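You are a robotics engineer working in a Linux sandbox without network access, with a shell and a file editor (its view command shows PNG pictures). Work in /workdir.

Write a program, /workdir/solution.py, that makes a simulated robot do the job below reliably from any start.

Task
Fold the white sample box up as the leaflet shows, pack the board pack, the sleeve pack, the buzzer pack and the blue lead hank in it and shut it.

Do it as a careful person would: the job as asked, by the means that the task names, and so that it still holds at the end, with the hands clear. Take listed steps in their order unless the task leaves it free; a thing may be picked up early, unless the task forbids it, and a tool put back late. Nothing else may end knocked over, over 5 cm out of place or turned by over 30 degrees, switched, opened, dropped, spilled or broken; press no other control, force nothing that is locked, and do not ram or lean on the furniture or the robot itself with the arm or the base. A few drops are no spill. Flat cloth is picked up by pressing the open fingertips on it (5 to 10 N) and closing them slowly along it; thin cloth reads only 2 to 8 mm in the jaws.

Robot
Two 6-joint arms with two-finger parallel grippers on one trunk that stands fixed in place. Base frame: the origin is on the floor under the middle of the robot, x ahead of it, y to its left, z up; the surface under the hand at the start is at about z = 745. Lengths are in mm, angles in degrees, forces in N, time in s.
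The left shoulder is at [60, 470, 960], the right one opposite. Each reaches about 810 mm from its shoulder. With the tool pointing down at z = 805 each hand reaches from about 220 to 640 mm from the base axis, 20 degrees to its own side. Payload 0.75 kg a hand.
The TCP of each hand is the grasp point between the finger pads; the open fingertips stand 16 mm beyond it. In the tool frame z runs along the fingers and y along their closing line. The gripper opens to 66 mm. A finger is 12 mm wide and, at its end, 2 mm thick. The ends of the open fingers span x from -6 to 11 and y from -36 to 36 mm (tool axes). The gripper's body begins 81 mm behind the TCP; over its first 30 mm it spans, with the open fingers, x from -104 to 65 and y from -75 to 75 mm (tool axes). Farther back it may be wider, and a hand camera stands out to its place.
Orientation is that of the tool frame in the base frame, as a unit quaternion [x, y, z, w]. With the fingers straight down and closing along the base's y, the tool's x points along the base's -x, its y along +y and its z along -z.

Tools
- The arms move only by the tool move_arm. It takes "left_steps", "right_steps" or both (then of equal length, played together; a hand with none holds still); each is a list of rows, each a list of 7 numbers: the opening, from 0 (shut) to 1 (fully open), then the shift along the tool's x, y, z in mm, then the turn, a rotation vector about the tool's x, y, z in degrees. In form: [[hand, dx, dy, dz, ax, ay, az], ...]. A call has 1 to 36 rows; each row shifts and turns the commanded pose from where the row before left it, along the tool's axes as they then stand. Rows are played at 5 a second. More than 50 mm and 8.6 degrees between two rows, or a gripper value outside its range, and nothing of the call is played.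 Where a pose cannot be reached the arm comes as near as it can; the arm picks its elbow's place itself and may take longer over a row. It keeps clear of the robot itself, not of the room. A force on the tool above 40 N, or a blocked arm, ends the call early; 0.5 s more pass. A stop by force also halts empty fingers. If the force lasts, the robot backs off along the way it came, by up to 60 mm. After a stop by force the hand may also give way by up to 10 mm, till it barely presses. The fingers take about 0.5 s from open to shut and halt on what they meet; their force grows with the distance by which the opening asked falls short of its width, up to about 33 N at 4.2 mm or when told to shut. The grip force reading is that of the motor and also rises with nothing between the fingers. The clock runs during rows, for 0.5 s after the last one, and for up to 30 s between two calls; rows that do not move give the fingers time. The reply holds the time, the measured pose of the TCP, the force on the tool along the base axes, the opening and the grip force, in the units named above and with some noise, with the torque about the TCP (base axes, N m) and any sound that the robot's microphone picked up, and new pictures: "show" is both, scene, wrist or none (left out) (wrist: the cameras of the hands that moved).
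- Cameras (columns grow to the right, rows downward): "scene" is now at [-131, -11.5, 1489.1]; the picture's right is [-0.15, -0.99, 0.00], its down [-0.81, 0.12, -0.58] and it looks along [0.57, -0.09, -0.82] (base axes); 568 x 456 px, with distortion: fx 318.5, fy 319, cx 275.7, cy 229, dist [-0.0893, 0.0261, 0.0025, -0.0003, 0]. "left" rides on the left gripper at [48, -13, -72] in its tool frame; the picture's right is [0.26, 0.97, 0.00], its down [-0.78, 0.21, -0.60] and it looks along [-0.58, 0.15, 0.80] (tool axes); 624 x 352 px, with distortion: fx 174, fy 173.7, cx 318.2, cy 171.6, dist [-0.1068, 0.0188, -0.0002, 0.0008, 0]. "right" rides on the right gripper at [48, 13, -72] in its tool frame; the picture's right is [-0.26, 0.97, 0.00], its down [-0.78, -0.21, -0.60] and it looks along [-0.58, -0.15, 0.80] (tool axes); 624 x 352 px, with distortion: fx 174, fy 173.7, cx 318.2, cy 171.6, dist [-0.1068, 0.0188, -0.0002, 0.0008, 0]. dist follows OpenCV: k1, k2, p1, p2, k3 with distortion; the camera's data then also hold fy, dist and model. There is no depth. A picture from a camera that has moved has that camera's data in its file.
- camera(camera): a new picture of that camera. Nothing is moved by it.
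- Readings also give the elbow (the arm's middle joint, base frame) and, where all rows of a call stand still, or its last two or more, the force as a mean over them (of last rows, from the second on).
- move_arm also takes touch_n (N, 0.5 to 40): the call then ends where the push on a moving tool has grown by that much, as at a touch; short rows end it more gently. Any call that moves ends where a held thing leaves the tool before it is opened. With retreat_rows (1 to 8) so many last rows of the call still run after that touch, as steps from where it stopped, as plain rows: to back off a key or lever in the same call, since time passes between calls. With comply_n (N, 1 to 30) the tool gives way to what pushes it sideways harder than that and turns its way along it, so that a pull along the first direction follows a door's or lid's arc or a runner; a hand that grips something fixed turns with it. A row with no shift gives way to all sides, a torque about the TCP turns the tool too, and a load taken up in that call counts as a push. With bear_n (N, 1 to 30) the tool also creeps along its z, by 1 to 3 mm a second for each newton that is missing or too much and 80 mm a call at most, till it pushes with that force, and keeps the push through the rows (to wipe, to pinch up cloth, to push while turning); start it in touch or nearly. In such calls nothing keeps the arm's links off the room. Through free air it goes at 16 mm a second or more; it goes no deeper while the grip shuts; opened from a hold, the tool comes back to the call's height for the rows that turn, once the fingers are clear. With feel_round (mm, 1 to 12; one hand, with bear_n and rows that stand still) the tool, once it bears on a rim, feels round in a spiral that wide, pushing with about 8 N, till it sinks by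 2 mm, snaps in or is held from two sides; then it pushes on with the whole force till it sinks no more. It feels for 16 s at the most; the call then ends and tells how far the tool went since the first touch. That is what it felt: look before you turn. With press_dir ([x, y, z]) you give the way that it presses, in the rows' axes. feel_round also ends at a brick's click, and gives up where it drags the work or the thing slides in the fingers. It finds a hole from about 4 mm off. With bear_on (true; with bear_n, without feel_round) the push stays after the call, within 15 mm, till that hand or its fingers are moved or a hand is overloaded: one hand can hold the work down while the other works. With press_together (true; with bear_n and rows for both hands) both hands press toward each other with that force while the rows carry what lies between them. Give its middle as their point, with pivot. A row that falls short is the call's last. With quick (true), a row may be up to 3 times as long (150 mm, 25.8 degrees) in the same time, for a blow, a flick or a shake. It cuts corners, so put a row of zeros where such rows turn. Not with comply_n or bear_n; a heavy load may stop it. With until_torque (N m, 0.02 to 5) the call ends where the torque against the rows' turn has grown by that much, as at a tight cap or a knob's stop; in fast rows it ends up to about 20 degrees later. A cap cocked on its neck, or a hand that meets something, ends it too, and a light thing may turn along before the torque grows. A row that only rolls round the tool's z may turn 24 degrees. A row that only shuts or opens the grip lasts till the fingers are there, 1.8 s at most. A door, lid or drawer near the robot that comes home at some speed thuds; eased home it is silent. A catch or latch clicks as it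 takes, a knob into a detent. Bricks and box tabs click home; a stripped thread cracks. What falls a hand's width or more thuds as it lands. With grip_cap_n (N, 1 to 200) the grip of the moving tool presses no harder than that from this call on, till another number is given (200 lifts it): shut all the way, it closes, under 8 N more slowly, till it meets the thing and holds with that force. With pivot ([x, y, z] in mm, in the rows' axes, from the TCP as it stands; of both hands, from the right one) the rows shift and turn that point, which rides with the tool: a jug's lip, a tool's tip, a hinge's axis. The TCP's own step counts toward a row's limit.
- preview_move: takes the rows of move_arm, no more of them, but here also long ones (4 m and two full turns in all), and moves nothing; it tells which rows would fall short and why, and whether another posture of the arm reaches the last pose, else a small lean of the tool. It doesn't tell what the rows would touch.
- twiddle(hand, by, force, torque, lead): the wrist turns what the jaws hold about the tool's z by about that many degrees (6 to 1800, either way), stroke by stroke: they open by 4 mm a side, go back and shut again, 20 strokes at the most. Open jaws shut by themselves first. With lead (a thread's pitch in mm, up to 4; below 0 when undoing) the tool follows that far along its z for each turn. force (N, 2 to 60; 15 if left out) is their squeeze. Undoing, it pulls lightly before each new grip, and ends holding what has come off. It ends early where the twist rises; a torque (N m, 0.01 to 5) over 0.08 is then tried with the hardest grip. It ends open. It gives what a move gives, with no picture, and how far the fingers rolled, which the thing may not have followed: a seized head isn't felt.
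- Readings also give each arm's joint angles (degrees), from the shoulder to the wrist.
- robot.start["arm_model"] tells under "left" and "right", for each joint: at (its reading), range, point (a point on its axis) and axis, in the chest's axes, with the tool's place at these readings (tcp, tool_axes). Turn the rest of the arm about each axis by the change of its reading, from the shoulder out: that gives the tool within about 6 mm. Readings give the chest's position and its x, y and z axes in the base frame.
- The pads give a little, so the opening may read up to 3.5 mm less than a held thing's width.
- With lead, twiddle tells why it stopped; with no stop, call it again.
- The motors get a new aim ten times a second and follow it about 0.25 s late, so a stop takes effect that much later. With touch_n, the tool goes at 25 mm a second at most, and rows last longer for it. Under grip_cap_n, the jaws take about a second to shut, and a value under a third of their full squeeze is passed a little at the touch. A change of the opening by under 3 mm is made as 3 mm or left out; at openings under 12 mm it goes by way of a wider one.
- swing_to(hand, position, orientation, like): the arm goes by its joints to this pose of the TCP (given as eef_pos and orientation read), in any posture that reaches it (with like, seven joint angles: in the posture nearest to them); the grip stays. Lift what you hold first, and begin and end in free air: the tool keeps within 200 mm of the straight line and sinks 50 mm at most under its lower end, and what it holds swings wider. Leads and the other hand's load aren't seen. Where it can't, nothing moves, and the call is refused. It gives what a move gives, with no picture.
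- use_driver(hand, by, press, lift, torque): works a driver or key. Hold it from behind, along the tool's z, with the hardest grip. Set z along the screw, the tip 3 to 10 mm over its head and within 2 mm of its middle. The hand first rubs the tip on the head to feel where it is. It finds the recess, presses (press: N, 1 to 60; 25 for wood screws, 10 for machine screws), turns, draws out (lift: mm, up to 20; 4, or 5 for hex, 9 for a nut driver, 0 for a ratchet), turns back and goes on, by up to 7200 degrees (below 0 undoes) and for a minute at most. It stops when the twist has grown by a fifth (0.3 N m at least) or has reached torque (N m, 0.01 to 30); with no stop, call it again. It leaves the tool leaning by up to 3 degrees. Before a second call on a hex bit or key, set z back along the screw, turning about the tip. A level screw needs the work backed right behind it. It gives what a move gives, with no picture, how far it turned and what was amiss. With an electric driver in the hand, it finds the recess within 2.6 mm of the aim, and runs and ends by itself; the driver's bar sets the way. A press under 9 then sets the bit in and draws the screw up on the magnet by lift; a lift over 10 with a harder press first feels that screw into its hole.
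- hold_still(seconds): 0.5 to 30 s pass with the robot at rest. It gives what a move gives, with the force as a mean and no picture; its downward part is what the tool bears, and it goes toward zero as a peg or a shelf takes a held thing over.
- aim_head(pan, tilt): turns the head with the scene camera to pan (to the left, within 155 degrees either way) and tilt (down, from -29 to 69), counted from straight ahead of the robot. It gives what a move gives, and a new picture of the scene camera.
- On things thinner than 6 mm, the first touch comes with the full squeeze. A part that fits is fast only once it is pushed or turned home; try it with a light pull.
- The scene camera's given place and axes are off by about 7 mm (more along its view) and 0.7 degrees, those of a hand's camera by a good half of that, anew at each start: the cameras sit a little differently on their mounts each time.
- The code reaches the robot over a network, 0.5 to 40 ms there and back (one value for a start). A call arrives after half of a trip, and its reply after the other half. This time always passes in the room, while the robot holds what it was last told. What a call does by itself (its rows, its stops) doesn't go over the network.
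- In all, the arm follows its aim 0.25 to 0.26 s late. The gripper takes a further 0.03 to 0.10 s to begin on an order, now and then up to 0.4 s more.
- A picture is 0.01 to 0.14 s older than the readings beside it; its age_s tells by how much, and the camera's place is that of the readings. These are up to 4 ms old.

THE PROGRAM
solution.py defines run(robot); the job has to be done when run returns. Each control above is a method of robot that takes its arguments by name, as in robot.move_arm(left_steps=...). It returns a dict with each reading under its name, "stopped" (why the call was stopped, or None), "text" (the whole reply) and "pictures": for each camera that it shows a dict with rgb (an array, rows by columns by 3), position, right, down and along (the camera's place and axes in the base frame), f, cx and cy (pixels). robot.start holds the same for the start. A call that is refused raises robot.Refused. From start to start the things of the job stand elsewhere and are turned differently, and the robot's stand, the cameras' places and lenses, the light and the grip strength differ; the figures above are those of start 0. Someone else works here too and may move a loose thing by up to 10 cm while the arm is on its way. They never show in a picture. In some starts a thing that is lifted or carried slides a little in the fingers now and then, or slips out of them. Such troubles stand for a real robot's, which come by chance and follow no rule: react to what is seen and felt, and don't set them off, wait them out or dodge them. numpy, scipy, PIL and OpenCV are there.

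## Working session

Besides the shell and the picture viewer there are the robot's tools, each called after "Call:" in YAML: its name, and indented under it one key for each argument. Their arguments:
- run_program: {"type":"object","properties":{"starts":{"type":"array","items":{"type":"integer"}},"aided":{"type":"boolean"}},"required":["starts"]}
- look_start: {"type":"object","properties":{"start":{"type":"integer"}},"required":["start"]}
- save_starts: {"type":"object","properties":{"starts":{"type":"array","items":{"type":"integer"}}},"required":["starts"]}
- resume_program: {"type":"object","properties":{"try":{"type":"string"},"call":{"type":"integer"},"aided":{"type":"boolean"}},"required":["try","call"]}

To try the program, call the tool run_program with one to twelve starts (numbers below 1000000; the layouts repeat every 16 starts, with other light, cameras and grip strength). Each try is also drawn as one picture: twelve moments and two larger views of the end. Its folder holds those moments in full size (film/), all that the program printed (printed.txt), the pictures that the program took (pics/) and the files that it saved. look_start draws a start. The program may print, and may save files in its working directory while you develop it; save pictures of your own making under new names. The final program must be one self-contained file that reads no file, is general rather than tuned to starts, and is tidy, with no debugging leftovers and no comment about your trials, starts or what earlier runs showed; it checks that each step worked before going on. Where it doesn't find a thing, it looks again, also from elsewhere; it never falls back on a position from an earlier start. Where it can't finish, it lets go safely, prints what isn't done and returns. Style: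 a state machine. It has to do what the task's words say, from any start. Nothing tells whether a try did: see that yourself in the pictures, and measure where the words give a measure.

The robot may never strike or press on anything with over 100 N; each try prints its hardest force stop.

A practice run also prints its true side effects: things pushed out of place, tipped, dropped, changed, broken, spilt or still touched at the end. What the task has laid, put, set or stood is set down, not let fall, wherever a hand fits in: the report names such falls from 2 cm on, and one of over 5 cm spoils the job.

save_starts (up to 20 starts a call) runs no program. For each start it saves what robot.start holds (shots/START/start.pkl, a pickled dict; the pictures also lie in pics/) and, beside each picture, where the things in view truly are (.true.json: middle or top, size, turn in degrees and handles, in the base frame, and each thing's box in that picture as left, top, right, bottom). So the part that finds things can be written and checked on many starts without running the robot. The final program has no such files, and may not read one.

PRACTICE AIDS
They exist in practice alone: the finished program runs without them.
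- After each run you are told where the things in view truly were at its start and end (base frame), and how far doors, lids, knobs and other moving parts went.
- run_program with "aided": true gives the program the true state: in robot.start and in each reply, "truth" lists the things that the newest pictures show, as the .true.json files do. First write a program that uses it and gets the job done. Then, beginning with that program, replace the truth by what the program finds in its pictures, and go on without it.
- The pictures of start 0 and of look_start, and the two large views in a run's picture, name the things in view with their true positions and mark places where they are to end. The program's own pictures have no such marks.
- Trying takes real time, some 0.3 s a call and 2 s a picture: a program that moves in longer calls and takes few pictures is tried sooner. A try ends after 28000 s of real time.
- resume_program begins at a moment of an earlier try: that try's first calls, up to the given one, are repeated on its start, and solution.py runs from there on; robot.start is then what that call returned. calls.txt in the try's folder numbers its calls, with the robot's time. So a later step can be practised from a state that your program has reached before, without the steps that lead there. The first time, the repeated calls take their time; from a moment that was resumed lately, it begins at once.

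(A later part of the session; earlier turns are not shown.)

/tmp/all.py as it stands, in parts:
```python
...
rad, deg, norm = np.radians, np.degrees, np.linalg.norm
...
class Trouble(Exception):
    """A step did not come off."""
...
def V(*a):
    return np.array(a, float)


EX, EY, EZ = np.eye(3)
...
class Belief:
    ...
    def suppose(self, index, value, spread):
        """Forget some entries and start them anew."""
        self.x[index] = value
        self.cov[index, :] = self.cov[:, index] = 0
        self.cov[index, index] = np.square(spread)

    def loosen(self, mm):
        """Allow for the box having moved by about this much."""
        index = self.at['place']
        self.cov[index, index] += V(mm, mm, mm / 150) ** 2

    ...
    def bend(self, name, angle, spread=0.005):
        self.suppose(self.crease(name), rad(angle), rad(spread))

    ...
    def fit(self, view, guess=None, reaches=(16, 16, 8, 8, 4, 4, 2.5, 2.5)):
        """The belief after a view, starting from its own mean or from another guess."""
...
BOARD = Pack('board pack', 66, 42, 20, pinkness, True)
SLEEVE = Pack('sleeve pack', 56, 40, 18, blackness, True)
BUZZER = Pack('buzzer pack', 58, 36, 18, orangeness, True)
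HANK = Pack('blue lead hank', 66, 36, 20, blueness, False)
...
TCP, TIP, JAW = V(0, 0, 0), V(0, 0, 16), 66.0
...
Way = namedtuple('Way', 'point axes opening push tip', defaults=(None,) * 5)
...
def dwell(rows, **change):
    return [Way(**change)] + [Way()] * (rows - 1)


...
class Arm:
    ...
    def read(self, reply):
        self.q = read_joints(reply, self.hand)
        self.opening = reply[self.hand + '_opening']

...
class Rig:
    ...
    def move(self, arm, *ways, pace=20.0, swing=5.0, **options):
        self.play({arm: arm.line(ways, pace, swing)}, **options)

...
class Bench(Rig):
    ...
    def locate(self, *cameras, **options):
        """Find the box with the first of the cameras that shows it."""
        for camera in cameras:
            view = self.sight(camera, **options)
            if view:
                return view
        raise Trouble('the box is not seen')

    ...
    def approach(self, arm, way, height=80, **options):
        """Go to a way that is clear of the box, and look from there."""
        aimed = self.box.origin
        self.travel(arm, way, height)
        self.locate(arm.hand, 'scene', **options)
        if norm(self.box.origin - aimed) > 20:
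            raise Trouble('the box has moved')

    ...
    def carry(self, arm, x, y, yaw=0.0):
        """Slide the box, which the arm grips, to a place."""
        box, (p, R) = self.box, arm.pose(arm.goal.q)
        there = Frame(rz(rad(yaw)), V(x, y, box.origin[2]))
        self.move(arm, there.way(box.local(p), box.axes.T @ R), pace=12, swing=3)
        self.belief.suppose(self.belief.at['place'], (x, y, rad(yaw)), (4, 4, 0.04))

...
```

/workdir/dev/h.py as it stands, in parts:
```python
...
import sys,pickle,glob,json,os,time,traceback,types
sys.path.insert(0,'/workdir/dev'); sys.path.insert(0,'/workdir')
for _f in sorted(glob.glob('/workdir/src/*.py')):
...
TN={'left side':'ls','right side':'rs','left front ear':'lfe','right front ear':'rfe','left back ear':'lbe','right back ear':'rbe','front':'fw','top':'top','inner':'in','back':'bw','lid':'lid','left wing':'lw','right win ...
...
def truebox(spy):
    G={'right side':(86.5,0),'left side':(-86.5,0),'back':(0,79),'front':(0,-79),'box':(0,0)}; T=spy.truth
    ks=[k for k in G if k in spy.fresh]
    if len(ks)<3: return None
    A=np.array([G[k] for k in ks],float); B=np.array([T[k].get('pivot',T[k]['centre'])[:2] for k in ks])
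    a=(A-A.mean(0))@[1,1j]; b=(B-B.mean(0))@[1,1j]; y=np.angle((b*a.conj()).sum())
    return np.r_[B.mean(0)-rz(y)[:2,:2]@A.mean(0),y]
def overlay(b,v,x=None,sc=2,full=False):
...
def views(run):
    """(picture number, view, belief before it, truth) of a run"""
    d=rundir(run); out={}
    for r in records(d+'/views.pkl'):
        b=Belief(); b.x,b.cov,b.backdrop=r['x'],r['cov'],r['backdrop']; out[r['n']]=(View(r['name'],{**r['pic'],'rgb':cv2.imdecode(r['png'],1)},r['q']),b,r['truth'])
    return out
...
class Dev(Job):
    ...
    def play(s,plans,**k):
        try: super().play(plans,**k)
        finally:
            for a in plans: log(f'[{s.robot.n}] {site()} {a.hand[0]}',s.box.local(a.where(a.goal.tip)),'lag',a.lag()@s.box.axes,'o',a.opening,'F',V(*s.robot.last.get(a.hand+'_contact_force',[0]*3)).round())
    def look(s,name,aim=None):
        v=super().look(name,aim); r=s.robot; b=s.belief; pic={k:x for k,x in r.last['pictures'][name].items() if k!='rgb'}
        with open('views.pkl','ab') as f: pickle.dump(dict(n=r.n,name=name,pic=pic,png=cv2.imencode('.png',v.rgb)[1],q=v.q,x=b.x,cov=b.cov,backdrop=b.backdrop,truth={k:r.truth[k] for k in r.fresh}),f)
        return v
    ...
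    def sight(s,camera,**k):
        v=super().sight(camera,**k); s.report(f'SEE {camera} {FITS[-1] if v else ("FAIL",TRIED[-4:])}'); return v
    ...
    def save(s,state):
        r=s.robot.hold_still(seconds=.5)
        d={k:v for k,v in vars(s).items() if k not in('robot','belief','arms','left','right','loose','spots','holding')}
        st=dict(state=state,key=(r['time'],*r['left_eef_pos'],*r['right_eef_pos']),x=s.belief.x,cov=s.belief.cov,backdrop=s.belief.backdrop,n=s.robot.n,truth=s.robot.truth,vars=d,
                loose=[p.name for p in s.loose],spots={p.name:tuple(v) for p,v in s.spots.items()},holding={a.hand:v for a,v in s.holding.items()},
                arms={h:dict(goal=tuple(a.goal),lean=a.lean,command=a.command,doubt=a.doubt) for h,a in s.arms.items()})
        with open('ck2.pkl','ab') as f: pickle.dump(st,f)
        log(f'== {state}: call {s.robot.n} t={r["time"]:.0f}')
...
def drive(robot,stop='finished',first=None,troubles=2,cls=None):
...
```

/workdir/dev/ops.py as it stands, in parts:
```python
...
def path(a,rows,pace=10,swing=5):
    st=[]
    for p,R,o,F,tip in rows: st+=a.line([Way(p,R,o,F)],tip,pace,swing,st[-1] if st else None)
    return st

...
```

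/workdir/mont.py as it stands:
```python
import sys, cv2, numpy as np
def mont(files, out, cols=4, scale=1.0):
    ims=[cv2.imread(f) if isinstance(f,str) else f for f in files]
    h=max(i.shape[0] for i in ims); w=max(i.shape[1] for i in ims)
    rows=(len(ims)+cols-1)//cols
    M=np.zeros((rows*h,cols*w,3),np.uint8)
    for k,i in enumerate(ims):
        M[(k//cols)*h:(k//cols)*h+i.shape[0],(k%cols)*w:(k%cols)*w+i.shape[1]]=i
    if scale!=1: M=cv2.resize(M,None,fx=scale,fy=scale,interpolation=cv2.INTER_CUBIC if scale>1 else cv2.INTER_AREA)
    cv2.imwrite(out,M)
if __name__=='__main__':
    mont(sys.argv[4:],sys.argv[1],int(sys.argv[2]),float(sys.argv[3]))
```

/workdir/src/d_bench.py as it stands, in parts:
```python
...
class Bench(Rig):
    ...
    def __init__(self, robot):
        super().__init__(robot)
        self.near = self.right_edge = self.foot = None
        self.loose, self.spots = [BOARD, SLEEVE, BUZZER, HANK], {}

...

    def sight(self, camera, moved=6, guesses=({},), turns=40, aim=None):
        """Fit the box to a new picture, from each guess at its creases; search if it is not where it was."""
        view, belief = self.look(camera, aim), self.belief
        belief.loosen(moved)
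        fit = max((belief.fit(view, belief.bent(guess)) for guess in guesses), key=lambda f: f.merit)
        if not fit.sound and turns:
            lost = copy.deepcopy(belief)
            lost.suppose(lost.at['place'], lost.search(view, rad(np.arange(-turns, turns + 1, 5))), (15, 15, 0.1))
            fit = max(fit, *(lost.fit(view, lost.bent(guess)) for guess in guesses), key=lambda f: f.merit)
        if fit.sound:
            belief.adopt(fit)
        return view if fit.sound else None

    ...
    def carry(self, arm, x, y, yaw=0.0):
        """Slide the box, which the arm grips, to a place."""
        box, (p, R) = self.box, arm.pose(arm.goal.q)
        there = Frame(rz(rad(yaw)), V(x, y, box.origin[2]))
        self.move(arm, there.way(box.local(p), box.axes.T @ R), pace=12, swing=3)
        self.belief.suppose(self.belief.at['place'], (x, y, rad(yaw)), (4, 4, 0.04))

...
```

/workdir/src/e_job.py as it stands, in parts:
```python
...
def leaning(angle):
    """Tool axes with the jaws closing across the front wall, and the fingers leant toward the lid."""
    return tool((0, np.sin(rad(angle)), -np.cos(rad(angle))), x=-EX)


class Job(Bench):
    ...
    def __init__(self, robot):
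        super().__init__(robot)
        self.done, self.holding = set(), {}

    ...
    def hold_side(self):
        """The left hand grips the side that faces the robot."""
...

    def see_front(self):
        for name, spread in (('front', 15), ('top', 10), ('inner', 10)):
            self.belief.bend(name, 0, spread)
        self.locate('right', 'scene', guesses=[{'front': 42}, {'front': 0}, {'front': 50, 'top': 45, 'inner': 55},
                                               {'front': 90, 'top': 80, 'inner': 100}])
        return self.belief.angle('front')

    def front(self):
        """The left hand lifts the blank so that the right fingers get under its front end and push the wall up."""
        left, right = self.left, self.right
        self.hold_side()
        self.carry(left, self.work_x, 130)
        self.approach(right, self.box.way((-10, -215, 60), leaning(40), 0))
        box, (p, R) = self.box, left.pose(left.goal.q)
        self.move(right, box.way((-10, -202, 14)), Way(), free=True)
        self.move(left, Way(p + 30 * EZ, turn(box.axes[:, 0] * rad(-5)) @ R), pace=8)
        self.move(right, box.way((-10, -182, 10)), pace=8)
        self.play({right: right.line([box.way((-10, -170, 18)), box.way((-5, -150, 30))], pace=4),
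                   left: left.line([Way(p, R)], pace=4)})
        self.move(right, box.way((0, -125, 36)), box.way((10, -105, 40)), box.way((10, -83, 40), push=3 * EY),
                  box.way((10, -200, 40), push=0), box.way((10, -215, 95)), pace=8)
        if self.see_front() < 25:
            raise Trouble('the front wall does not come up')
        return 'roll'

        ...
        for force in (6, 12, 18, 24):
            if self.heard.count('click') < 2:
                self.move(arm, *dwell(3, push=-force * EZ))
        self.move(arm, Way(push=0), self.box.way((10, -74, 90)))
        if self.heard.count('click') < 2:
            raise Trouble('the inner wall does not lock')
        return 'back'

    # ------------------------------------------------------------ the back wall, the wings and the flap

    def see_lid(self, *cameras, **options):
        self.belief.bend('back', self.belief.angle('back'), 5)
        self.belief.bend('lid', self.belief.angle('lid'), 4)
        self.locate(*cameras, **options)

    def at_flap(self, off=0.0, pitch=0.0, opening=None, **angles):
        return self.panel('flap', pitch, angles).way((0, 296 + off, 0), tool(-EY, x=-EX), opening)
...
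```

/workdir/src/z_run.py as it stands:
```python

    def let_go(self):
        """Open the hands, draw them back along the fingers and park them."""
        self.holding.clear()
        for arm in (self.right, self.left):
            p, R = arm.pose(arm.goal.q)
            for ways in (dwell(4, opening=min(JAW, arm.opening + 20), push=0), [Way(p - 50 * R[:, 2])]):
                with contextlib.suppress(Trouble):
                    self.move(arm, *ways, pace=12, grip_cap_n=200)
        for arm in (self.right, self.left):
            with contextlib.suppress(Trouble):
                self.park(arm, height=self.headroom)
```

```bash
cd /workdir && cut -c1-220 runs/045_start2/log.txt | grep -v "fold_ear.* l \[" 
```

```text
[112] bring:1172 SEE scene (187, 7) [378.3 201.9   0.1] err [-1.5  1.1 -0.1] rs=74/75 ls=74/74
[113] pin:1159 r [  -3.7 -197.4   66.4] lag [3.7 2.4 3.6] o 60.0 F [-4. -5.  6.]
[114] pin:1159 SEE right (47, 10) [379.7 201.1  -0.4] err [-0.1  0.3 -0.6] rs=74/75 ls=74/74
[115] pin:1160 r [   0.7 -181.6   13.9] lag [-0.7  1.6  0.1] o 60.0 F [-5. -8. 10.]
[116] pin:1161 r [   0.5 -180.1    6.1] lag [-0.5  0.1 -1.1] o 59.7 F [3. 3. 8.]
[117] push_over:1203 l [111.8  11.3  75.8] lag [ 0.2 -1.3 -0.8] o 66.1 F [ 14. -10.  -4.]
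[118] push_over:1203 SEE left (79, 0) [378.5 201.5  -0.2] err [-1.3  0.9 -0.4] rs=74/75 ls=74/74
[119] push_over:1204 l [122.4  11.   30.4] lag [-0.4 -1.  -0.4] o 66.1 F [ 2. -2.  4.]
[120] push_over:1205 l [56.2 12.4 24. ] lag [-1.1 -2.4 -4.9] o 66.1 F [16. -6. 14.]
[122] push_over:1208 l [114.4   8.   77.3] lag [-1.1  1.2 -2.3] o 66.1 F [-8.  3. -4.]
[123] square:1220 SEE left (109, 3) [370.1 202.5   2. ] err [-0.1  1.5 -0.8] rs=91/91 rbe=-28/-25 rfe=-25/-25 ls=74/74
[124] push_over:1203 l [-111.2   10.9   74.9] lag [-0.8 -0.9  0.1] o 66.1 F [ 9. -9. -4.]
[125] push_over:1203 SEE left (74, 0) [368.2 205.9   2.4] err [-2.   4.9 -0.3] rs=91/91 rbe=-28/-25 rfe=-25/-25 ls=74/74
[126] push_over:1204 l [-121.7    9.6   30.8] lag [-0.3  0.4 -0.8] o 66.1 F [ 2. -2.  6.]
[127] push_over:1205 l [-51.    9.1  24.4] lag [-4.1  0.9 -5.2] o 66.1 F [-17.   8.  31.]
[129] push_over:1208 l [-109.1    7.2   75.5] lag [-1.1  0.2 -0.5] o 66.1 F [10. -8. -7.]
[130] square:1220 SEE left (71, 0) [375.  204.5   0.5] err [-1.2  4.5 -0.2] rs=91/91 rbe=-28/-25 rfe=-25/-25 ls=90/93 lbe=-28/-34 lfe=-28/-34
== ears: call 131 t=306
[133] fold_ear:1238 SEE left (105, 5) [372.3 200.6   0.1] err [-3.8  0.6 -0.6] rs=91/91 rbe=-28/-25 rfe=-25/-25 lfe=-28/-34
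[140] fold_ear:1238 SEE left (54, 1) [373.1 201.6   0.8] err [-2.3  1.5 -0.1] rfe=-25/-25 ls=90/93 lbe=-28/-34 lfe=-28/-34
[147] fold_ear:1238 SEE left (181, 25) [374.3 201.5   1. ] err [-0.1  0.7 -0. ] fw=0/-1 rs=89/90 rbe=87/87 rfe=-25/-25 ls=90/89 lbe=87/86 lfe=-28/-34
[154] fold_ear:1238 SEE left ('FAIL', [(54, 1), (181, 25), (50, 19), (46, 26)]) [374.3 201.5   1. ] err [ 1.7  0.5 -0.9] fw=0/-1 rs=90/90 rbe=87/87 rfe=87/88 ls=90/89 lbe=87/86 lfe=-28/-34
[155] fold_ear:1238 SEE scene (119, 9) [371.5 202.5   1.7] err [-1.1  1.5 -0.2] fw=0/-1 rs=90/90 rbe=87/87 rfe=87/88 ls=90/89 lbe=87/86 lfe=-28/-34
[161] release:1168 r [ -11.6 -222.9   58.5] lag [-1.3 -1.2  0.2] o 60.0 F [ 8. 11. -9.]
== front: call 162 t=420
[163] hold_side:1136 l [-88.   50.8  76.8] lag [ 0.   1.2 -2.8] o 43.7 F [ 1. -0.  6.]
[164] hold_side:1136 SEE left (83, 6) [367.2 201.3   4.3] err [-0.2  0.3  1. ] fw=0/-1 rbe=87/87 rfe=87/88 ls=90/88 lbe=87/86 lfe=87/84
[165] hold_side:1137 l [-89.4  28.6  26.1] lag [ 1.4 -0.6 -0.1] o 43.7 F [-5.  6.  6.]
[166] hold_side:1138 l [-88.   27.6  26.2] lag [-0.   0.4 -0.2] o 1.9 F [-3.  3.  6.]
[167] hold_side:1139 l [-87.7  27.9  26.1] lag [ 1.2  0.1 -0.1] o 1.9 F [-9.  4.  4.]
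[168] carry:838 l [-79.6 -37.2  25.9] lag [ 0.9 -0.4  0.1] o 1.9 F [-7.  8.  5.]
[169] front:1275 r [  -8.4 -213.4   61.6] lag [-1.6 -1.6 -1.6] o 0.0 F [1. 0. 5.]
[170] front:1275 SEE right (76, 3) [373.4 125.9  -4.1] err [-2.2 -0.3 -1.7] rs=91/90 rbe=87/87 rfe=87/88 ls=90/90 lbe=87/86 lfe=87/84
[171] front:1277 r [  -9.6 -202.3   15.5] lag [-0.4  0.3 -1.5] o 0.0 F [3. 0. 4.]
[172] front:1278 l [-84.2  26.8  55.4] lag [ 0.2 -0.7  0.6] o 1.9 F [ 7. -8. -9.]
[173] front:1279 r [ -11.  -183.6    9.2] lag [1.  1.6 0.8] o 0.0 F [ -8. -10.   6.]
[174] front:1280 r [  -0.8 -156.3   26.2] lag [-4.2  6.3  3.8] o 0.0 F [-10. -17.   6.]
[174] front:1280 l [-82.6  29.8  25.7] lag [-1.4 -3.6  0.3] o 1.9 F [-7. 14.  9.]
[175] front:1282 r [  11.7 -215.7   93.9] lag [-1.7  0.7  1.1] o 0.0 F [10. 10. -8.]
[176] see_front:1266 SEE right (127, 4) [377.9 125.7  -2.3] err [-0.1 -2.3 -0.2] fw=37/32 top=-3/1 in=-2/1 rs=91/90 rbe=87/87 rfe=87/88 ls=90/90 lbe=87/86 lfe=87/86
== roll: call 177 t=449
[178] carry:838 l [-84.1 -74.5  25.8] lag [-0.5 -0.8  0.3] o 1.9 F [-7. 10.  4.]
[179] roll:1293 r [  11.1 -204.5   94.6] lag [-1.1 -0.5  0.4] o 0.0 F [14.  6. -8.]
[180] roll:1293 SEE right (121, 2) [374.6  21.2  -0.2] err [-2.2 -5.8 -0.2] fw=36/30 top=-3/1 in=-1/1 rs=91/90 rbe=87/87 rfe=87/88 ls=90/90 lbe=87/86 lfe=87/85
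[181] roll:1302 r [ 12.1 -86.5  36.3] lag [-2.1  3.5  3.7] o 0.0 F [-5. -8.  5.]
[182] roll:1304 r [  7.8 -42.2  54.3] lag [2.2 2.2 2.2] o 50.2 F [-12. -16.   5.]
[183] roll:1306 r [  7.7 -56.3  25.4] lag [2.3 9.  4.4] o 41.0 F [2. 7. 5.]
[184] roll:1307 r [ 10.6 -74.7  20.4] lag [-0.6 -1.1 -3.4] o 8.4 F [13. 20. -5.]
[185] roll:1311 r [ 10.7 -74.5  20. ] lag [ -0.7  -1.3 -12. ] o 8.4 F [-0.  1. 27.]
[186] roll:1312 r [ 10.6 -77.   88.2] lag [-0.6  1.2  1.8] o 25.5 F [-2. -2. -8.]
== lock: call 187 t=471
[188] lock:1323 r [ 10.6 -74.8  73.5] lag [-0.6  0.8  1.5] o 65.4 F [ 9. 14. -4.]
[189] lock:1323 SEE right ('FAIL', [(110, 111), (121, 2), (105, 91), (100, 85)]) [374.6  21.2  -0.2] err [-0.6 -0.2  1.4] fw=90/50 top=80/46 in=100/61 rs=91/90 rbe=87/87 rfe=87/88 ls=90/90 lbe=87/86 lfe=87/87
[190] lock:1323 SEE scene ('FAIL', [(105, 91), (100, 85), (63, 91), (68, 91)]) [374.6  21.2  -0.2] err [-0.6 -0.2  1.4] fw=90/50 top=80/46 in=100/61 rs=91/90 rbe=87/87 rfe=87/88 ls=90/90 lbe=87/86 lfe=87/87
TROUBLE in lock call 190: the box is not seen [1323, 813, 799]
[191] exp peek [374.6  21.2  -0.2] err [-0.6 -0.2  1.4] fw=90/50 top=80/46 in=100/61 rs=91/90 rbe=87/87 rfe=87/88 ls=90/90 lbe=87/86 lfe=87/87
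[192] exp peek [374.6  21.2  -0.2] err [-0.6 -0.2  1.4] fw=90/50 top=80/46 in=100/61 rs=91/90 rbe=87/87 rfe=87/88 ls=90/90 lbe=87/86
[193] exp peek [374.6  21.2  -0.2] err [-0.6 -0.2  1.4] fw=90/50 top=80/46 in=100/61 rs=91/90 rbe=87/87 rfe=87/88 ls=90/90 lbe=87/86
[194] let_go:1494 r [ 10.6 -75.   73.9] lag [-0.6  1.   1.1] o 65.4 F [ 8. 12. -5.]
[195] let_go:1494 r [ 10.5 -80.1 124.4] lag [-0.5  1.1  0.3] o 65.4 F [-2. -2. -8.]
[196] let_go:1494 l [-84.   29.3  25. ] lag [-0.3  3.   1. ] o 21.7 F [ 4. -2.  3.]
[197] let_go:1494 l [-84.6  54.7  71. ] lag [ 0.3  0.  -0.3] o 21.7 F [  6. -11.  -8.]
[198] park:735 r [ -82.8 -451.2  215.9] lag [-0.2 -0.4 -0.9] o 65.4 F [13.  3.  2.]
[199] park:735 l [-85.8 407.3 215.2] lag [-0.3  1.2 -0.3] o 66.1 F [11. -3.  1.]
```

```bash
cd /workdir && python3 - <<'EOF'
p='dev/h.py'; s=open(p).read()
s=s.replace("""'F',V(*s.robot.last.get(a.hand+'_contact_force',[0]*3)).round())""","""'F',V(*s.robot.last.get(a.hand+'_contact_force',[0]*3)).round(),s.watch())""")
s=s.replace("""    def look(s,name,aim=None):""","""    def watch(s):
        r=s.robot; t=truebox(r); ks=[k for k in WATCH if k in r.truth]
        return (f'err {(s.belief["place"]-t)*V(1,1,180/np.pi)} ' if ks and t is not None else '')+' '.join(f"{TN[k]}{'' if k in r.fresh else '?'}={r.truth[k]['now']:.1f}" for k in ks)
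    def look(s,name,aim=None):""").replace("SPY=[]","SPY=[]; WATCH=[]")
open(p,'w').write(s)
EOF
cat > solution.py <<'EOF'
import sys; sys.path.insert(0,'/workdir/dev')
from h import *
WATCH[:]=['front','top','inner']
class X(Dev):
    def roll(self):
        arm = self.right
        self.carry(self.left, self.work_x, 25)
        self.approach(arm, self.box.way((10, -205, 95), leaning(40), 0), 95)
        self.locate('scene',moved=0)
        box = self.box
        def way(angle, radius, lean, opening, force=4):
            a = rad(angle)
            normal = V(0, np.cos(a), -np.sin(a))
            point = V(10, -76 + radius * np.sin(a), 52 + radius * np.cos(a)) - 4.5 * normal
            return box.way(point, leaning(lean), opening, force * normal, V(0, opening / 2, 16))
        self.move(arm, box.way((10, -200, 42)), box.way((10, -160, 40)), box.way((10, -125, 30)),
                  box.way((10, -83, 40)), pace=10)
        self.move(arm, way(0, 15, 40, 0), way(15, 30, 40, 0), way(35, 36, 30, 0), way(60, 36, 20, 20),
                  way(75, 36, 12, 40), way(90, 36, 8, 50), pace=8)
        self.move(arm, way(105, 36, 4, 50, 5), way(120, 36, 0, 47, 6), way(135, 36, 0, 40, 7), pace=8)
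        self.move(arm, way(150, 36, 0, 30, 5), way(165, 36, 0, 20, 2), box.way((10, -75.8, 24), None, 0, 0), *dwell(5),
                  pace=8, grip_cap_n=8)
        self.save('x')
        for z in (20,16,12,8,5):
            self.move(arm, box.way((10, -75.8, z), push=-14 * EZ), *dwell(2), pace=3)
        self.move(arm, Way(push=0), *dwell(4, opening=16), *dwell(3, opening=25), box.way((10, -75.8, 90)))
        return 'finished'
def run(robot): drive(robot,troubles=0,cls=X)
EOF
cat > /tmp/ov.py <<'EOF'
import sys; sys.path.insert(0,'/workdir/dev')
from h import *
VS=views(sys.argv[1]); ims=[]
for n in map(int,sys.argv[2].split(',')):
    v,b,t=VS[n]; b.loosen(6); f=b.fit(v); im=overlay(b,v,f.x,sc=int(sys.argv[4]) if len(sys.argv)>4 else 1,full=True); cv2.putText(im,f'{n} {f.good} {f.bad}',(5,20),0,.6,(0,255,255),2); ims.append(im)
mont(ims,'/tmp/o.png',int(sys.argv[3]) if len(sys.argv)>3 else 2)
EOF
cp /tmp/ov.py dev/ov.py; python3 dev/ov.py 045 114,125,147,154,170,180
```

```text
(no output)
```

Call:
resume_program:
  try: "045_start2"
  call: 177
  aided: true

```text
start 2: the program ran to its end; ended at 478 s after 16 calls; force stops 0; side effects: kit box left side is still touched; picture: runs/046_start2/film.png
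truly, at the start (base frame, mm): white sample box middle [463.0, 227.0, 746.0], turned 8.0 degrees; board pack middle [607.0, -44.0, 755.0], turned -72.0 degrees; white sample box inside top [463.0, 229.0, 748.0], turned 8.0 degrees; sleeve pack middle [318.0, -6.0, 754.0], turned -167.0 degrees; buzzer pack middle [394.0, -221.0, 754.0], turned 146.0 degrees; blue lead hank middle [426.0, -139.0, 755.0], turned -144.0 degrees; white sample box left front ear middle [366.0, 107.0, 746.0], turned to -0.0 degrees (shut 90.0, open 0.0); white sample box left side middle [352.0, 211.0, 746.0], turned to 0.0 degrees (shut 90.0, open 0.0); white sample box front wall middle [477.0, 123.0, 746.0], turned to -0.0 degrees (shut 90.0, open 0.0); white sample box left back ear middle [338.0, 315.0, 746.0], turned to 0.0 degrees (shut 90.0, open 0.0); white sample box wall top middle [481.0, 94.0, 746.0], turned to -0.0 degrees (shut 90.0, open 0.0); white sample box inner wall middle [485.0, 66.0, 746.0], turned to -0.0 degrees (shut 90.0, open 0.0); white sample box back wall middle [448.0, 331.0, 746.0], turned to -0.0 degrees (shut 90.0, open 0.0); white sample box right front ear middle [588.0, 138.0, 746.0], turned to -0.0 degrees (shut 90.0, open 0.0); white sample box left lid wing middle [334.0, 418.0, 746.0], turned to 0.0 degrees (shut 90.0, open 0.0); white sample box right side middle [574.0, 242.0, 746.0], turned to 0.0 degrees (shut 90.0, open 0.0)
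truly, at the end (base frame, mm): white sample box middle [375.0, 22.0, 747.0], turned -1.0 degrees; board pack middle [339.0, -274.0, 755.0], turned 1.0 degrees; white sample box inside top [375.0, 24.0, 748.0], turned -1.0 degrees; sleeve pack middle [499.0, -204.0, 754.0], turned 174.0 degrees; buzzer pack middle [394.0, -221.0, 754.0], turned 146.0 degrees; blue lead hank middle [485.0, -268.0, 755.0], turned -179.0 degrees; white sample box left side middle [289.0, 24.0, 772.0], turned to 89.6 degrees (shut 90.0, open 0.0); white sample box inner wall middle [374.0, -68.0, 808.0], turned to 46.6 degrees (shut 90.0, open 0.0); white sample box left back ear middle [318.0, 101.0, 772.0], turned to 85.7 degrees (shut 90.0, open 0.0); white sample box wall top middle [374.0, -89.0, 790.0], turned to 47.0 degrees (shut 90.0, open 0.0); white sample box front wall middle [374.0, -73.0, 767.0], turned to 49.8 degrees (shut 90.0, open 0.0); white sample box right front ear middle [432.0, -55.0, 773.0], turned to 88.3 degrees (shut 90.0, open 0.0); white sample box left front ear middle [317.0, -54.0, 773.0], turned to 86.9 degrees (shut 90.0, open 0.0); white sample box back wall middle [377.0, 127.0, 747.0], turned to 0.3 degrees (shut 90.0, open 0.0); white sample box right side middle [462.0, 21.0, 772.0], turned to 90.0 degrees (shut 90.0, open 0.0); white sample box right back ear middle [434.0, 99.0, 772.0], turned to 86.8 degrees (shut 90.0, open 0.0)
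truly, parts that move: white sample box left front ear turns from 90 (shut) to 0 (open) degrees: -0 at the start, -62.2 to 141.6 on the way, 86.9 at the end; white sample box left side turns from 90 (shut) to 0 (open) degrees: 0 at the start, 0 to 155.7 on the way, 89.6 at the end; white sample box front wall turns from 90 (shut) to 0 (open) degrees: -0 at the start, -5.2 to 88.7 on the way, 49.8 at the end; white sample box left back ear turns from 90 (shut) to 0 (open) degrees: 0 at the start, -62.1 to 144.3 on the way, 85.7 at the end; white sample box wall top turns from 90 (shut) to 0 (open) degrees: -0 at the start, -0.2 to 90.3 on the way, 47 at the end; white sample box inner wall turns from 90 (shut) to 0 (open) degrees: -0 at the start, -0 to 80.1 on the way, 46.6 at the end; white sample box back wall turns from 90 (shut) to 0 (open) degrees: -0 at the start, -0.8 to 0.9 on the way, 0.3 at the end; white sample box right front ear turns from 90 (shut) to 0 (open) degrees: -0 at the start, -49.6 to 147.9 on the way, 88.3 at the end
ended at finished t 478 calls 193 real 19
```

View /tmp/o.png

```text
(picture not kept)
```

```bash
cd /workdir && cut -c1-220 runs/046_start2/log.txt
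```

```text
[178] carry:838 l [-84.1 -74.6  25.9] lag [-0.5 -0.6  0.2] o 1.9 F [-6. 10.  4.] err [ 1.1 98.7 -2.3] fw=30.9 top=1.4 in=1.4
[179] exp r [  11.4 -204.4   93.7] lag [-1.4 -0.6  1.3] o 0.0 F [12.  7. -7.] err [ 1.2 -1.6  0.2] fw=30.9 top=1.4 in=1.4
[180] exp SEE right (124, 2) [374.9  22.6  -0.3] err [-1.9 -4.  -0.1] fw=36/31 top=-2/1 in=-1/1 rs=91/90 rbe=87/87 rfe=87/88 ls=90/90 lbe=87/86 lfe=87/85
[181] exp SEE scene (141, 6) [375.   23.8  -0.2] err [-1.8 -2.6 -0. ] fw=34/31 top=-1/1 in=1/1 rs=91/90 rbe=87/87 rfe=87/88 ls=90/90 lbe=87/86 lfe=87/85
[182] exp r [ 11.7 -88.1  35.7] lag [-1.7  5.1  4.3] o 0.0 F [-10. -14.   5.] err [-2.4 -4.2 -1.4] fw=72.6 top=1.5 in=1.4
[183] exp r [  7.4 -41.5  53.8] lag [2.6 1.5 2.7] o 49.8 F [-12. -16.   4.] err [-3.6 -5.2 -2.1] fw=80.7 top=90.3 in=11.2
[184] exp r [  9.2 -58.   24.1] lag [ 0.8 10.6  5.6] o 40.7 F [0. 7. 6.] err [-3.2 -2.2 -0.2] fw=88.3 top=82.5 in=77.2
[185] exp r [  8.8 -76.1  24.5] lag [ 1.2  0.3 -0.5] o 18.2 F [11. 16.  0.] err [1.4 3.8 2.4] fw=88.7 top=85.6 in=78.8
== x: call 186 t=466
[187] exp r [  8.7 -75.6  22.5] lag [ 1.3 -0.2 -2.5] o 18.2 F [-4. -4. 14.] err [1.4 3.6 2.2] fw=88.7 top=85.5 in=79.0
[188] exp r [  8.7 -75.   20.5] lag [ 1.3 -0.8 -4.5] o 18.6 F [-4. -3. 17.] err [1.4 3.6 2.2] fw=88.7 top=85.4 in=79.1
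[189] exp r [  9.2 -74.8  16.6] lag [ 0.8 -1.  -4.6] o 19.8 F [-4. -3. 15.] err [1.4 3.6 2.2] fw=88.7 top=85.3 in=79.4
[190] exp r [  9.3 -74.2  12.5] lag [ 0.7 -1.6 -4.5] o 20.9 F [-3. -1. 17.] err [1.4 3.6 2.2] fw=88.7 top=85.0 in=79.7
[191] exp r [  9.  -73.9  10.7] lag [ 1.  -1.9 -5.7] o 21.3 F [ 2.  5. 18.] err [1.4 3.6 2.2] fw=88.7 top=84.8 in=80.1
[192] exp r [ 11.3 -76.8  87.8] lag [-1.3  1.   2.2] o 25.5 F [-2. -2. -8.] err [-0.2  1.4  0.6] fw=49.8 top=47.0 in=46.6
== finished: call 193 t=478
```

```bash
cd /workdir && cat > solution.py <<'EOF'
import sys; sys.path.insert(0,'/workdir/dev')
from h import *
WATCH[:]=['front','top','inner']
class X(Dev):
    def x(self):
        arm = self.right; box=self.box
        self.move(arm, *dwell(5), grip_cap_n=200)
        self.move(arm, *dwell(3), grip_cap_n=10)
        for z in (22,18,14,10,6):
            self.move(arm, box.way((10, -75.8, z), push=-18 * EZ), *dwell(2), pace=3)
        self.move(arm, Way(push=0), *dwell(4, opening=16), *dwell(3, opening=25), box.way((10, -75.8, 90)))
        return 'finished'
def run(robot): drive(robot,troubles=0,cls=X)
EOF
```

```text
(no output)
```

Call:
resume_program:
  try: "046_start2"
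  call: 186
  aided: true

```text
start 2: the program ran to its end; ended at 481 s after 9 calls; force stops 0; side effects: kit box left side is still touched; picture: runs/047_start2/film.png
truly, at the start (base frame, mm): white sample box middle [463.0, 227.0, 746.0], turned 8.0 degrees; board pack middle [607.0, -44.0, 755.0], turned -72.0 degrees; white sample box inside top [463.0, 229.0, 748.0], turned 8.0 degrees; sleeve pack middle [318.0, -6.0, 754.0], turned -167.0 degrees; buzzer pack middle [394.0, -221.0, 754.0], turned 146.0 degrees; blue lead hank middle [426.0, -139.0, 755.0], turned -144.0 degrees; white sample box left front ear middle [366.0, 107.0, 746.0], turned to -0.0 degrees (shut 90.0, open 0.0); white sample box left side middle [352.0, 211.0, 746.0], turned to 0.0 degrees (shut 90.0, open 0.0); white sample box front wall middle [477.0, 123.0, 746.0], turned to -0.0 degrees (shut 90.0, open 0.0); white sample box left back ear middle [338.0, 315.0, 746.0], turned to 0.0 degrees (shut 90.0, open 0.0); white sample box wall top middle [481.0, 94.0, 746.0], turned to -0.0 degrees (shut 90.0, open 0.0); white sample box inner wall middle [485.0, 66.0, 746.0], turned to -0.0 degrees (shut 90.0, open 0.0); white sample box back wall middle [448.0, 331.0, 746.0], turned to -0.0 degrees (shut 90.0, open 0.0); white sample box right front ear middle [588.0, 138.0, 746.0], turned to -0.0 degrees (shut 90.0, open 0.0); white sample box left lid wing middle [334.0, 418.0, 746.0], turned to 0.0 degrees (shut 90.0, open 0.0); white sample box right side middle [574.0, 242.0, 746.0], turned to 0.0 degrees (shut 90.0, open 0.0)
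truly, at the end (base frame, mm): white sample box middle [375.0, 23.0, 746.0], turned -1.0 degrees; board pack middle [339.0, -274.0, 755.0], turned 1.0 degrees; white sample box inside top [375.0, 24.0, 748.0], turned -1.0 degrees; sleeve pack middle [499.0, -204.0, 754.0], turned 174.0 degrees; buzzer pack middle [394.0, -221.0, 754.0], turned 146.0 degrees; blue lead hank middle [485.0, -268.0, 755.0], turned -179.0 degrees; white sample box left side middle [288.0, 24.0, 772.0], turned to 89.9 degrees (shut 90.0, open 0.0); white sample box wall top middle [374.0, -53.0, 798.0], turned to 79.5 degrees (shut 90.0, open 0.0); white sample box left back ear middle [317.0, 101.0, 772.0], turned to 85.7 degrees (shut 90.0, open 0.0); white sample box inner wall middle [374.0, -49.0, 774.0], turned to 99.5 degrees (shut 90.0, open 0.0); white sample box front wall middle [374.0, -57.0, 772.0], turned to 89.5 degrees (shut 90.0, open 0.0); white sample box right front ear middle [431.0, -54.0, 772.0], turned to 89.6 degrees (shut 90.0, open 0.0); white sample box back wall middle [376.0, 128.0, 747.0], turned to 0.0 degrees (shut 90.0, open 0.0); white sample box right side middle [461.0, 22.0, 772.0], turned to 90.0 degrees (shut 90.0, open 0.0); white sample box right back ear middle [433.0, 99.0, 772.0], turned to 86.8 degrees (shut 90.0, open 0.0); white sample box left lid wing middle [275.0, 231.0, 747.0], turned to 0.0 degrees (shut 90.0, open 0.0)
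truly, parts that move: white sample box left front ear turns from 90 (shut) to 0 (open) degrees: -0 at the start, -0 to 89.6 on the way, 89.6 at the end; white sample box left side turns from 90 (shut) to 0 (open) degrees: 0 at the start, 0 to 90.1 on the way, 89.9 at the end; white sample box front wall turns from 90 (shut) to 0 (open) degrees: -0 at the start, -0 to 90 on the way, 89.5 at the end; white sample box left back ear turns from 90 (shut) to 0 (open) degrees: 0 at the start, 0 to 85.8 on the way, 85.7 at the end; white sample box wall top turns from 90 (shut) to 0 (open) degrees: -0 at the start, -0 to 90.3 on the way, 79.5 at the end; white sample box inner wall turns from 90 (shut) to 0 (open) degrees: -0 at the start, -0 to 109.9 on the way, 99.5 at the end; white sample box back wall turns from 90 (shut) to 0 (open) degrees: -0 at the start, -0.3 to 0.1 on the way, 0 at the end; white sample box right front ear turns from 90 (shut) to 0 (open) degrees: -0 at the start, -0 to 89.6 on the way, 89.6 at the end
ended at finished t 481 calls 195 real 8
```

```bash
cd /workdir && cut -c1-220 runs/047_start2/log.txt
```

```text
[187] exp r [ 10.5 -77.7  26.6] lag [-0.5  1.9 -2.6] o 8.4 F [6. 9. 0.] err [0.8 1.8 1.2] fw=90.0 top=70.2 in=109.9
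[188] exp r [ 10.3 -77.9  26.8] lag [-0.3  2.1 -2.8] o 8.7 F [ 5.  7. -6.] err [0.8 1.8 1.2] fw=90.0 top=70.2 in=109.9
[189] exp r [  7.5 -78.9  18.4] lag [2.5 3.1 3.6] o 9.1 F [ 4.  5. 12.] err [1.4 2.8 1.7] fw=89.7 top=79.6 in=100.8
   HEARD 190 click, click
[190] exp r [  6.6 -79.   13. ] lag [3.4 3.2 5. ] o 9.1 F [ 9. 14. 13.] err [1.4 2.8 1.7] fw=89.6 top=80.2 in=100.2
[191] exp r [  5.9 -78.9   9.1] lag [4.1 3.1 4.9] o 9.1 F [ 7. 11. 14.] err [1.4 2.8 1.7] fw=89.6 top=80.2 in=100.2
[192] exp r [  5.3 -78.9   4.4] lag [4.7 3.1 5.6] o 8.7 F [ 6. 11. 13.] err [1.4 2.8 1.7] fw=89.6 top=80.2 in=100.2
[193] exp r [  5.4 -78.8   3.9] lag [4.6 3.  2.1] o 8.7 F [ 4.  7. 19.] err [1.4 2.8 1.7] fw=89.6 top=80.2 in=100.2
[194] exp r [ 10.3 -78.   87.9] lag [-0.3  2.2  2.1] o 24.7 F [-2. -3. -8.] err [0.4 0.8 0.3] fw=89.5 top=79.5 in=99.5
== finished: call 195 t=481
```

```bash
cd /workdir && python3 - <<'EOF'
p='src/e_job.py'; s=open(p).read()
a=s.index("    def roll(self):"); b=s.index("    # ------------------------------------------------------------ the back wall")
s=s[:a]+'''    def roll(self):
        """One finger keeps the front wall up while the other turns the inner wall over and down."""
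        arm = self.right
        self.hold_side()
        self.carry(self.left, self.work_x, 25)
        self.approach(arm, self.box.way((10, -205, 95), leaning(40), 0), 95)
        box, self.heard = self.box, ''

        def way(angle, radius, lean, opening, force=4):
            a = rad(angle)
            normal = V(0, np.cos(a), -np.sin(a))
            point = V(10, -76 + radius * np.sin(a), 52 + radius * np.cos(a)) - 4.5 * normal
            return box.way(point, leaning(lean), opening, force * normal, V(0, opening / 2, 16))

        if self.belief.angle('top') + self.belief.angle('inner') < 50:
            self.move(arm, *[box.way((10, y, z)) for y, z in ((-200, 42), (-160, 40), (-125, 30), (-83, 40))], pace=10)
            self.move(arm, way(0, 15, 40, 0), way(15, 30, 40, 0), way(35, 36, 30, 0), way(60, 36, 20, 20),
                      way(75, 36, 12, 40), way(90, 36, 8, 50), pace=8)
        else:
            self.move(arm, *[box.way((10, y, z), leaning(lean), JAW, tip=V(0, -JAW / 2, 16)) for y, z, lean in
                             ((-190, 60, 50), (-140, 30, 55), (-110, 28, 55), (-83, 36, 45), (-83, 40, 20))], pace=10)
        self.move(arm, way(105, 36, 4, 50, 5), way(120, 36, 0, 47, 6), way(135, 36, 0, 40, 7), pace=8)
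        self.move(arm, way(150, 36, 0, 30, 5), way(165, 36, 0, 20, 2), box.way((10, -75.8, 26), None, 0, 0), pace=8)
        return self.slide_home(10)

    def slide_home(self, x):
        """Pinch both walls together, then slide down them with a light grip, which draws the tabs into their slots."""
        arm, box = self.right, self.box
        self.move(arm, *dwell(5, opening=0), grip_cap_n=200)
        for squeeze, height in ((10, 20), (14, 14), (18, 8)):
            if 6 < arm.opening < 12 and self.heard.count('click') < 2:
                self.move(arm, *dwell(3), grip_cap_n=squeeze)
                self.move(arm, box.way((x, -75.8, height), push=-squeeze * EZ), *dwell(8), pace=3)
        self.move(arm, Way(push=0), *dwell(4, opening=25), box.way((x, -75.8, 95)), grip_cap_n=200)
        if self.see_front(90, 80, 100) < 80:
            raise Trouble('the inner wall does not stay down')
        if self.heard.count('click') < 2:
            return 'lock'
        for name, angle in (('front', 89.6), ('top', 81), ('inner', 99)):
            self.belief.bend(name, angle)
        return 'back'

    def lock(self):
        """The double wall stands, but a tab has not clicked."""
        x = 40 if 'lock' in self.done else -40
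        self.done ^= {'lock'}
        self.hold_side()
        self.approach(self.right, self.box.way((x, -75.8, 80), leaning(0), 36))
        self.move(self.right, self.box.way((x, -75.8, 26)), pace=12)
        if self.slide_home(x) == 'lock':
            raise Trouble('the inner wall does not lock')
        return 'back'

'''+s[b:]
a=s.index("    def see_front(self):"); b=s.index("    def front(self):")
s=s[:a]+'''    def see_front(self, *expected):
        """How far up the front wall is."""
        names = 'front', 'top', 'inner'
        for name in names:
            self.belief.bend(name, 0, 6)
        shapes = expected, (0, 0, 0), (35, 0, 0), (50, 46, 52)
        self.locate('right', 'scene', guesses=[dict(zip(names, shape)) for shape in shapes])
        return self.belief.angle('front')

'''+s[b:]
s=s.replace("if self.see_front() < 25:","if self.see_front(35, 0, 0) < 20:")
open(p,'w').write(s)
p='src/d_bench.py'; s=open(p).read()
s=s.replace("""        self.belief.suppose(self.belief.at['place'], (x, y, rad(yaw)), (4, 4, 0.04))""","""        self.belief.x[self.belief.at['place']] = x, y, rad(yaw)
        self.belief.loosen(2)""")
s=s.replace("def sight(self, camera, moved=6,","def sight(self, camera, moved=None,").replace("belief.loosen(moved)","belief.loosen((3 if self.holding else 6) if moved is None else moved)")
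s=s.replace("self.loose, self.spots = [BOARD, SLEEVE, BUZZER, HANK], {}","self.loose, self.spots, self.holding = [BOARD, SLEEVE, BUZZER, HANK], {}, {}")
open(p,'w').write(s)
p='src/e_job.py'; s=open(p).read()
s=s.replace("self.done, self.holding = set(), {}","self.done = set()")
open(p,'w').write(s)
EOF
cat > solution.py <<'EOF'
import sys; sys.path.insert(0,'/workdir/dev')
from h import *
WATCH[:]=['back','lid','flap','left wing','right wing']
def run(robot): drive(robot,troubles=0)
EOF
```

```text
(no output)
```

Call:
resume_program:
  try: "045_start2"
  call: 177
  aided: true

```text
start 2: the program ran to its end; ended at 535 s after 41 calls; force stops 0; side effects: none; picture: runs/048_start2/film.png
truly, at the start (base frame, mm): white sample box middle [463.0, 227.0, 746.0], turned 8.0 degrees; board pack middle [607.0, -44.0, 755.0], turned -72.0 degrees; white sample box inside top [463.0, 229.0, 748.0], turned 8.0 degrees; sleeve pack middle [318.0, -6.0, 754.0], turned -167.0 degrees; buzzer pack middle [394.0, -221.0, 754.0], turned 146.0 degrees; blue lead hank middle [426.0, -139.0, 755.0], turned -144.0 degrees; white sample box left front ear middle [366.0, 107.0, 746.0], turned to -0.0 degrees (shut 90.0, open 0.0); white sample box left side middle [352.0, 211.0, 746.0], turned to 0.0 degrees (shut 90.0, open 0.0); white sample box front wall middle [477.0, 123.0, 746.0], turned to -0.0 degrees (shut 90.0, open 0.0); white sample box left back ear middle [338.0, 315.0, 746.0], turned to 0.0 degrees (shut 90.0, open 0.0); white sample box wall top middle [481.0, 94.0, 746.0], turned to -0.0 degrees (shut 90.0, open 0.0); white sample box inner wall middle [485.0, 66.0, 746.0], turned to -0.0 degrees (shut 90.0, open 0.0); white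 sample box back wall middle [448.0, 331.0, 746.0], turned to -0.0 degrees (shut 90.0, open 0.0); white sample box right front ear middle [588.0, 138.0, 746.0], turned to -0.0 degrees (shut 90.0, open 0.0); white sample box left lid wing middle [334.0, 418.0, 746.0], turned to 0.0 degrees (shut 90.0, open 0.0); white sample box right side middle [574.0, 242.0, 746.0], turned to 0.0 degrees (shut 90.0, open 0.0)
truly, at the end (base frame, mm): white sample box middle [395.0, 24.0, 746.0], turned 0.0 degrees; board pack middle [339.0, -274.0, 755.0], turned 1.0 degrees; white sample box inside top [395.0, 26.0, 748.0], turned 0.0 degrees; sleeve pack middle [499.0, -204.0, 754.0], turned 174.0 degrees; buzzer pack middle [394.0, -221.0, 754.0], turned 146.0 degrees; blue lead hank middle [485.0, -268.0, 755.0], turned -179.0 degrees; white sample box lid flap middle [394.0, 277.0, 881.0], turned to 1.4 degrees (shut 90.0, open 0.0); white sample box left lid wing middle [293.0, 204.0, 825.0], turned to 0.0 degrees (shut 90.0, open 0.0); white sample box lid middle [394.0, 202.0, 823.0], turned to -0.2 degrees (shut 90.0, open 0.0); white sample box right lid wing middle [496.0, 206.0, 825.0], turned to 0.2 degrees (shut 90.0, open 0.0); white sample box back wall middle [395.0, 124.0, 762.0], turned to 37.7 degrees (shut 90.0, open 0.0); white sample box left back ear middle [337.0, 102.0, 772.0], turned to 86.0 degrees (shut 90.0, open 0.0); white sample box right back ear middle [453.0, 102.0, 772.0], turned to 87.4 degrees (shut 90.0, open 0.0); white sample box wall top middle [396.0, -52.0, 798.0], turned to 78.9 degrees (shut 90.0, open 0.0); white sample box left front ear middle [338.0, -52.0, 772.0], turned to 89.6 degrees (shut 90.0, open 0.0); white sample box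 front wall middle [396.0, -55.0, 772.0], turned to 89.6 degrees (shut 90.0, open 0.0)
truly, parts that move: white sample box left front ear turns from 90 (shut) to 0 (open) degrees: -0 at the start, -0 to 89.6 on the way, 89.6 at the end; white sample box left side turns from 90 (shut) to 0 (open) degrees: 0 at the start, 0 to 90.1 on the way, 89.6 at the end; white sample box front wall turns from 90 (shut) to 0 (open) degrees: -0 at the start, -0 to 90 on the way, 89.6 at the end; white sample box left back ear turns from 90 (shut) to 0 (open) degrees: 0 at the start, 0 to 86 on the way, 86 at the end; white sample box wall top turns from 90 (shut) to 0 (open) degrees: -0 at the start, -0 to 92 on the way, 78.9 at the end; white sample box inner wall turns from 90 (shut) to 0 (open) degrees: -0 at the start, -0 to 111.1 on the way, 100.2 at the end; white sample box back wall turns from 90 (shut) to 0 (open) degrees: -0 at the start, -0.3 to 37.7 on the way, 37.7 at the end; white sample box right front ear turns from 90 (shut) to 0 (open) degrees: -0 at the start, -0 to 89.6 on the way, 89.6 at the end
TROUBLE in back call 209: the back wall does not stay up [1373]
ended at back t 535 calls 218 real 43
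```

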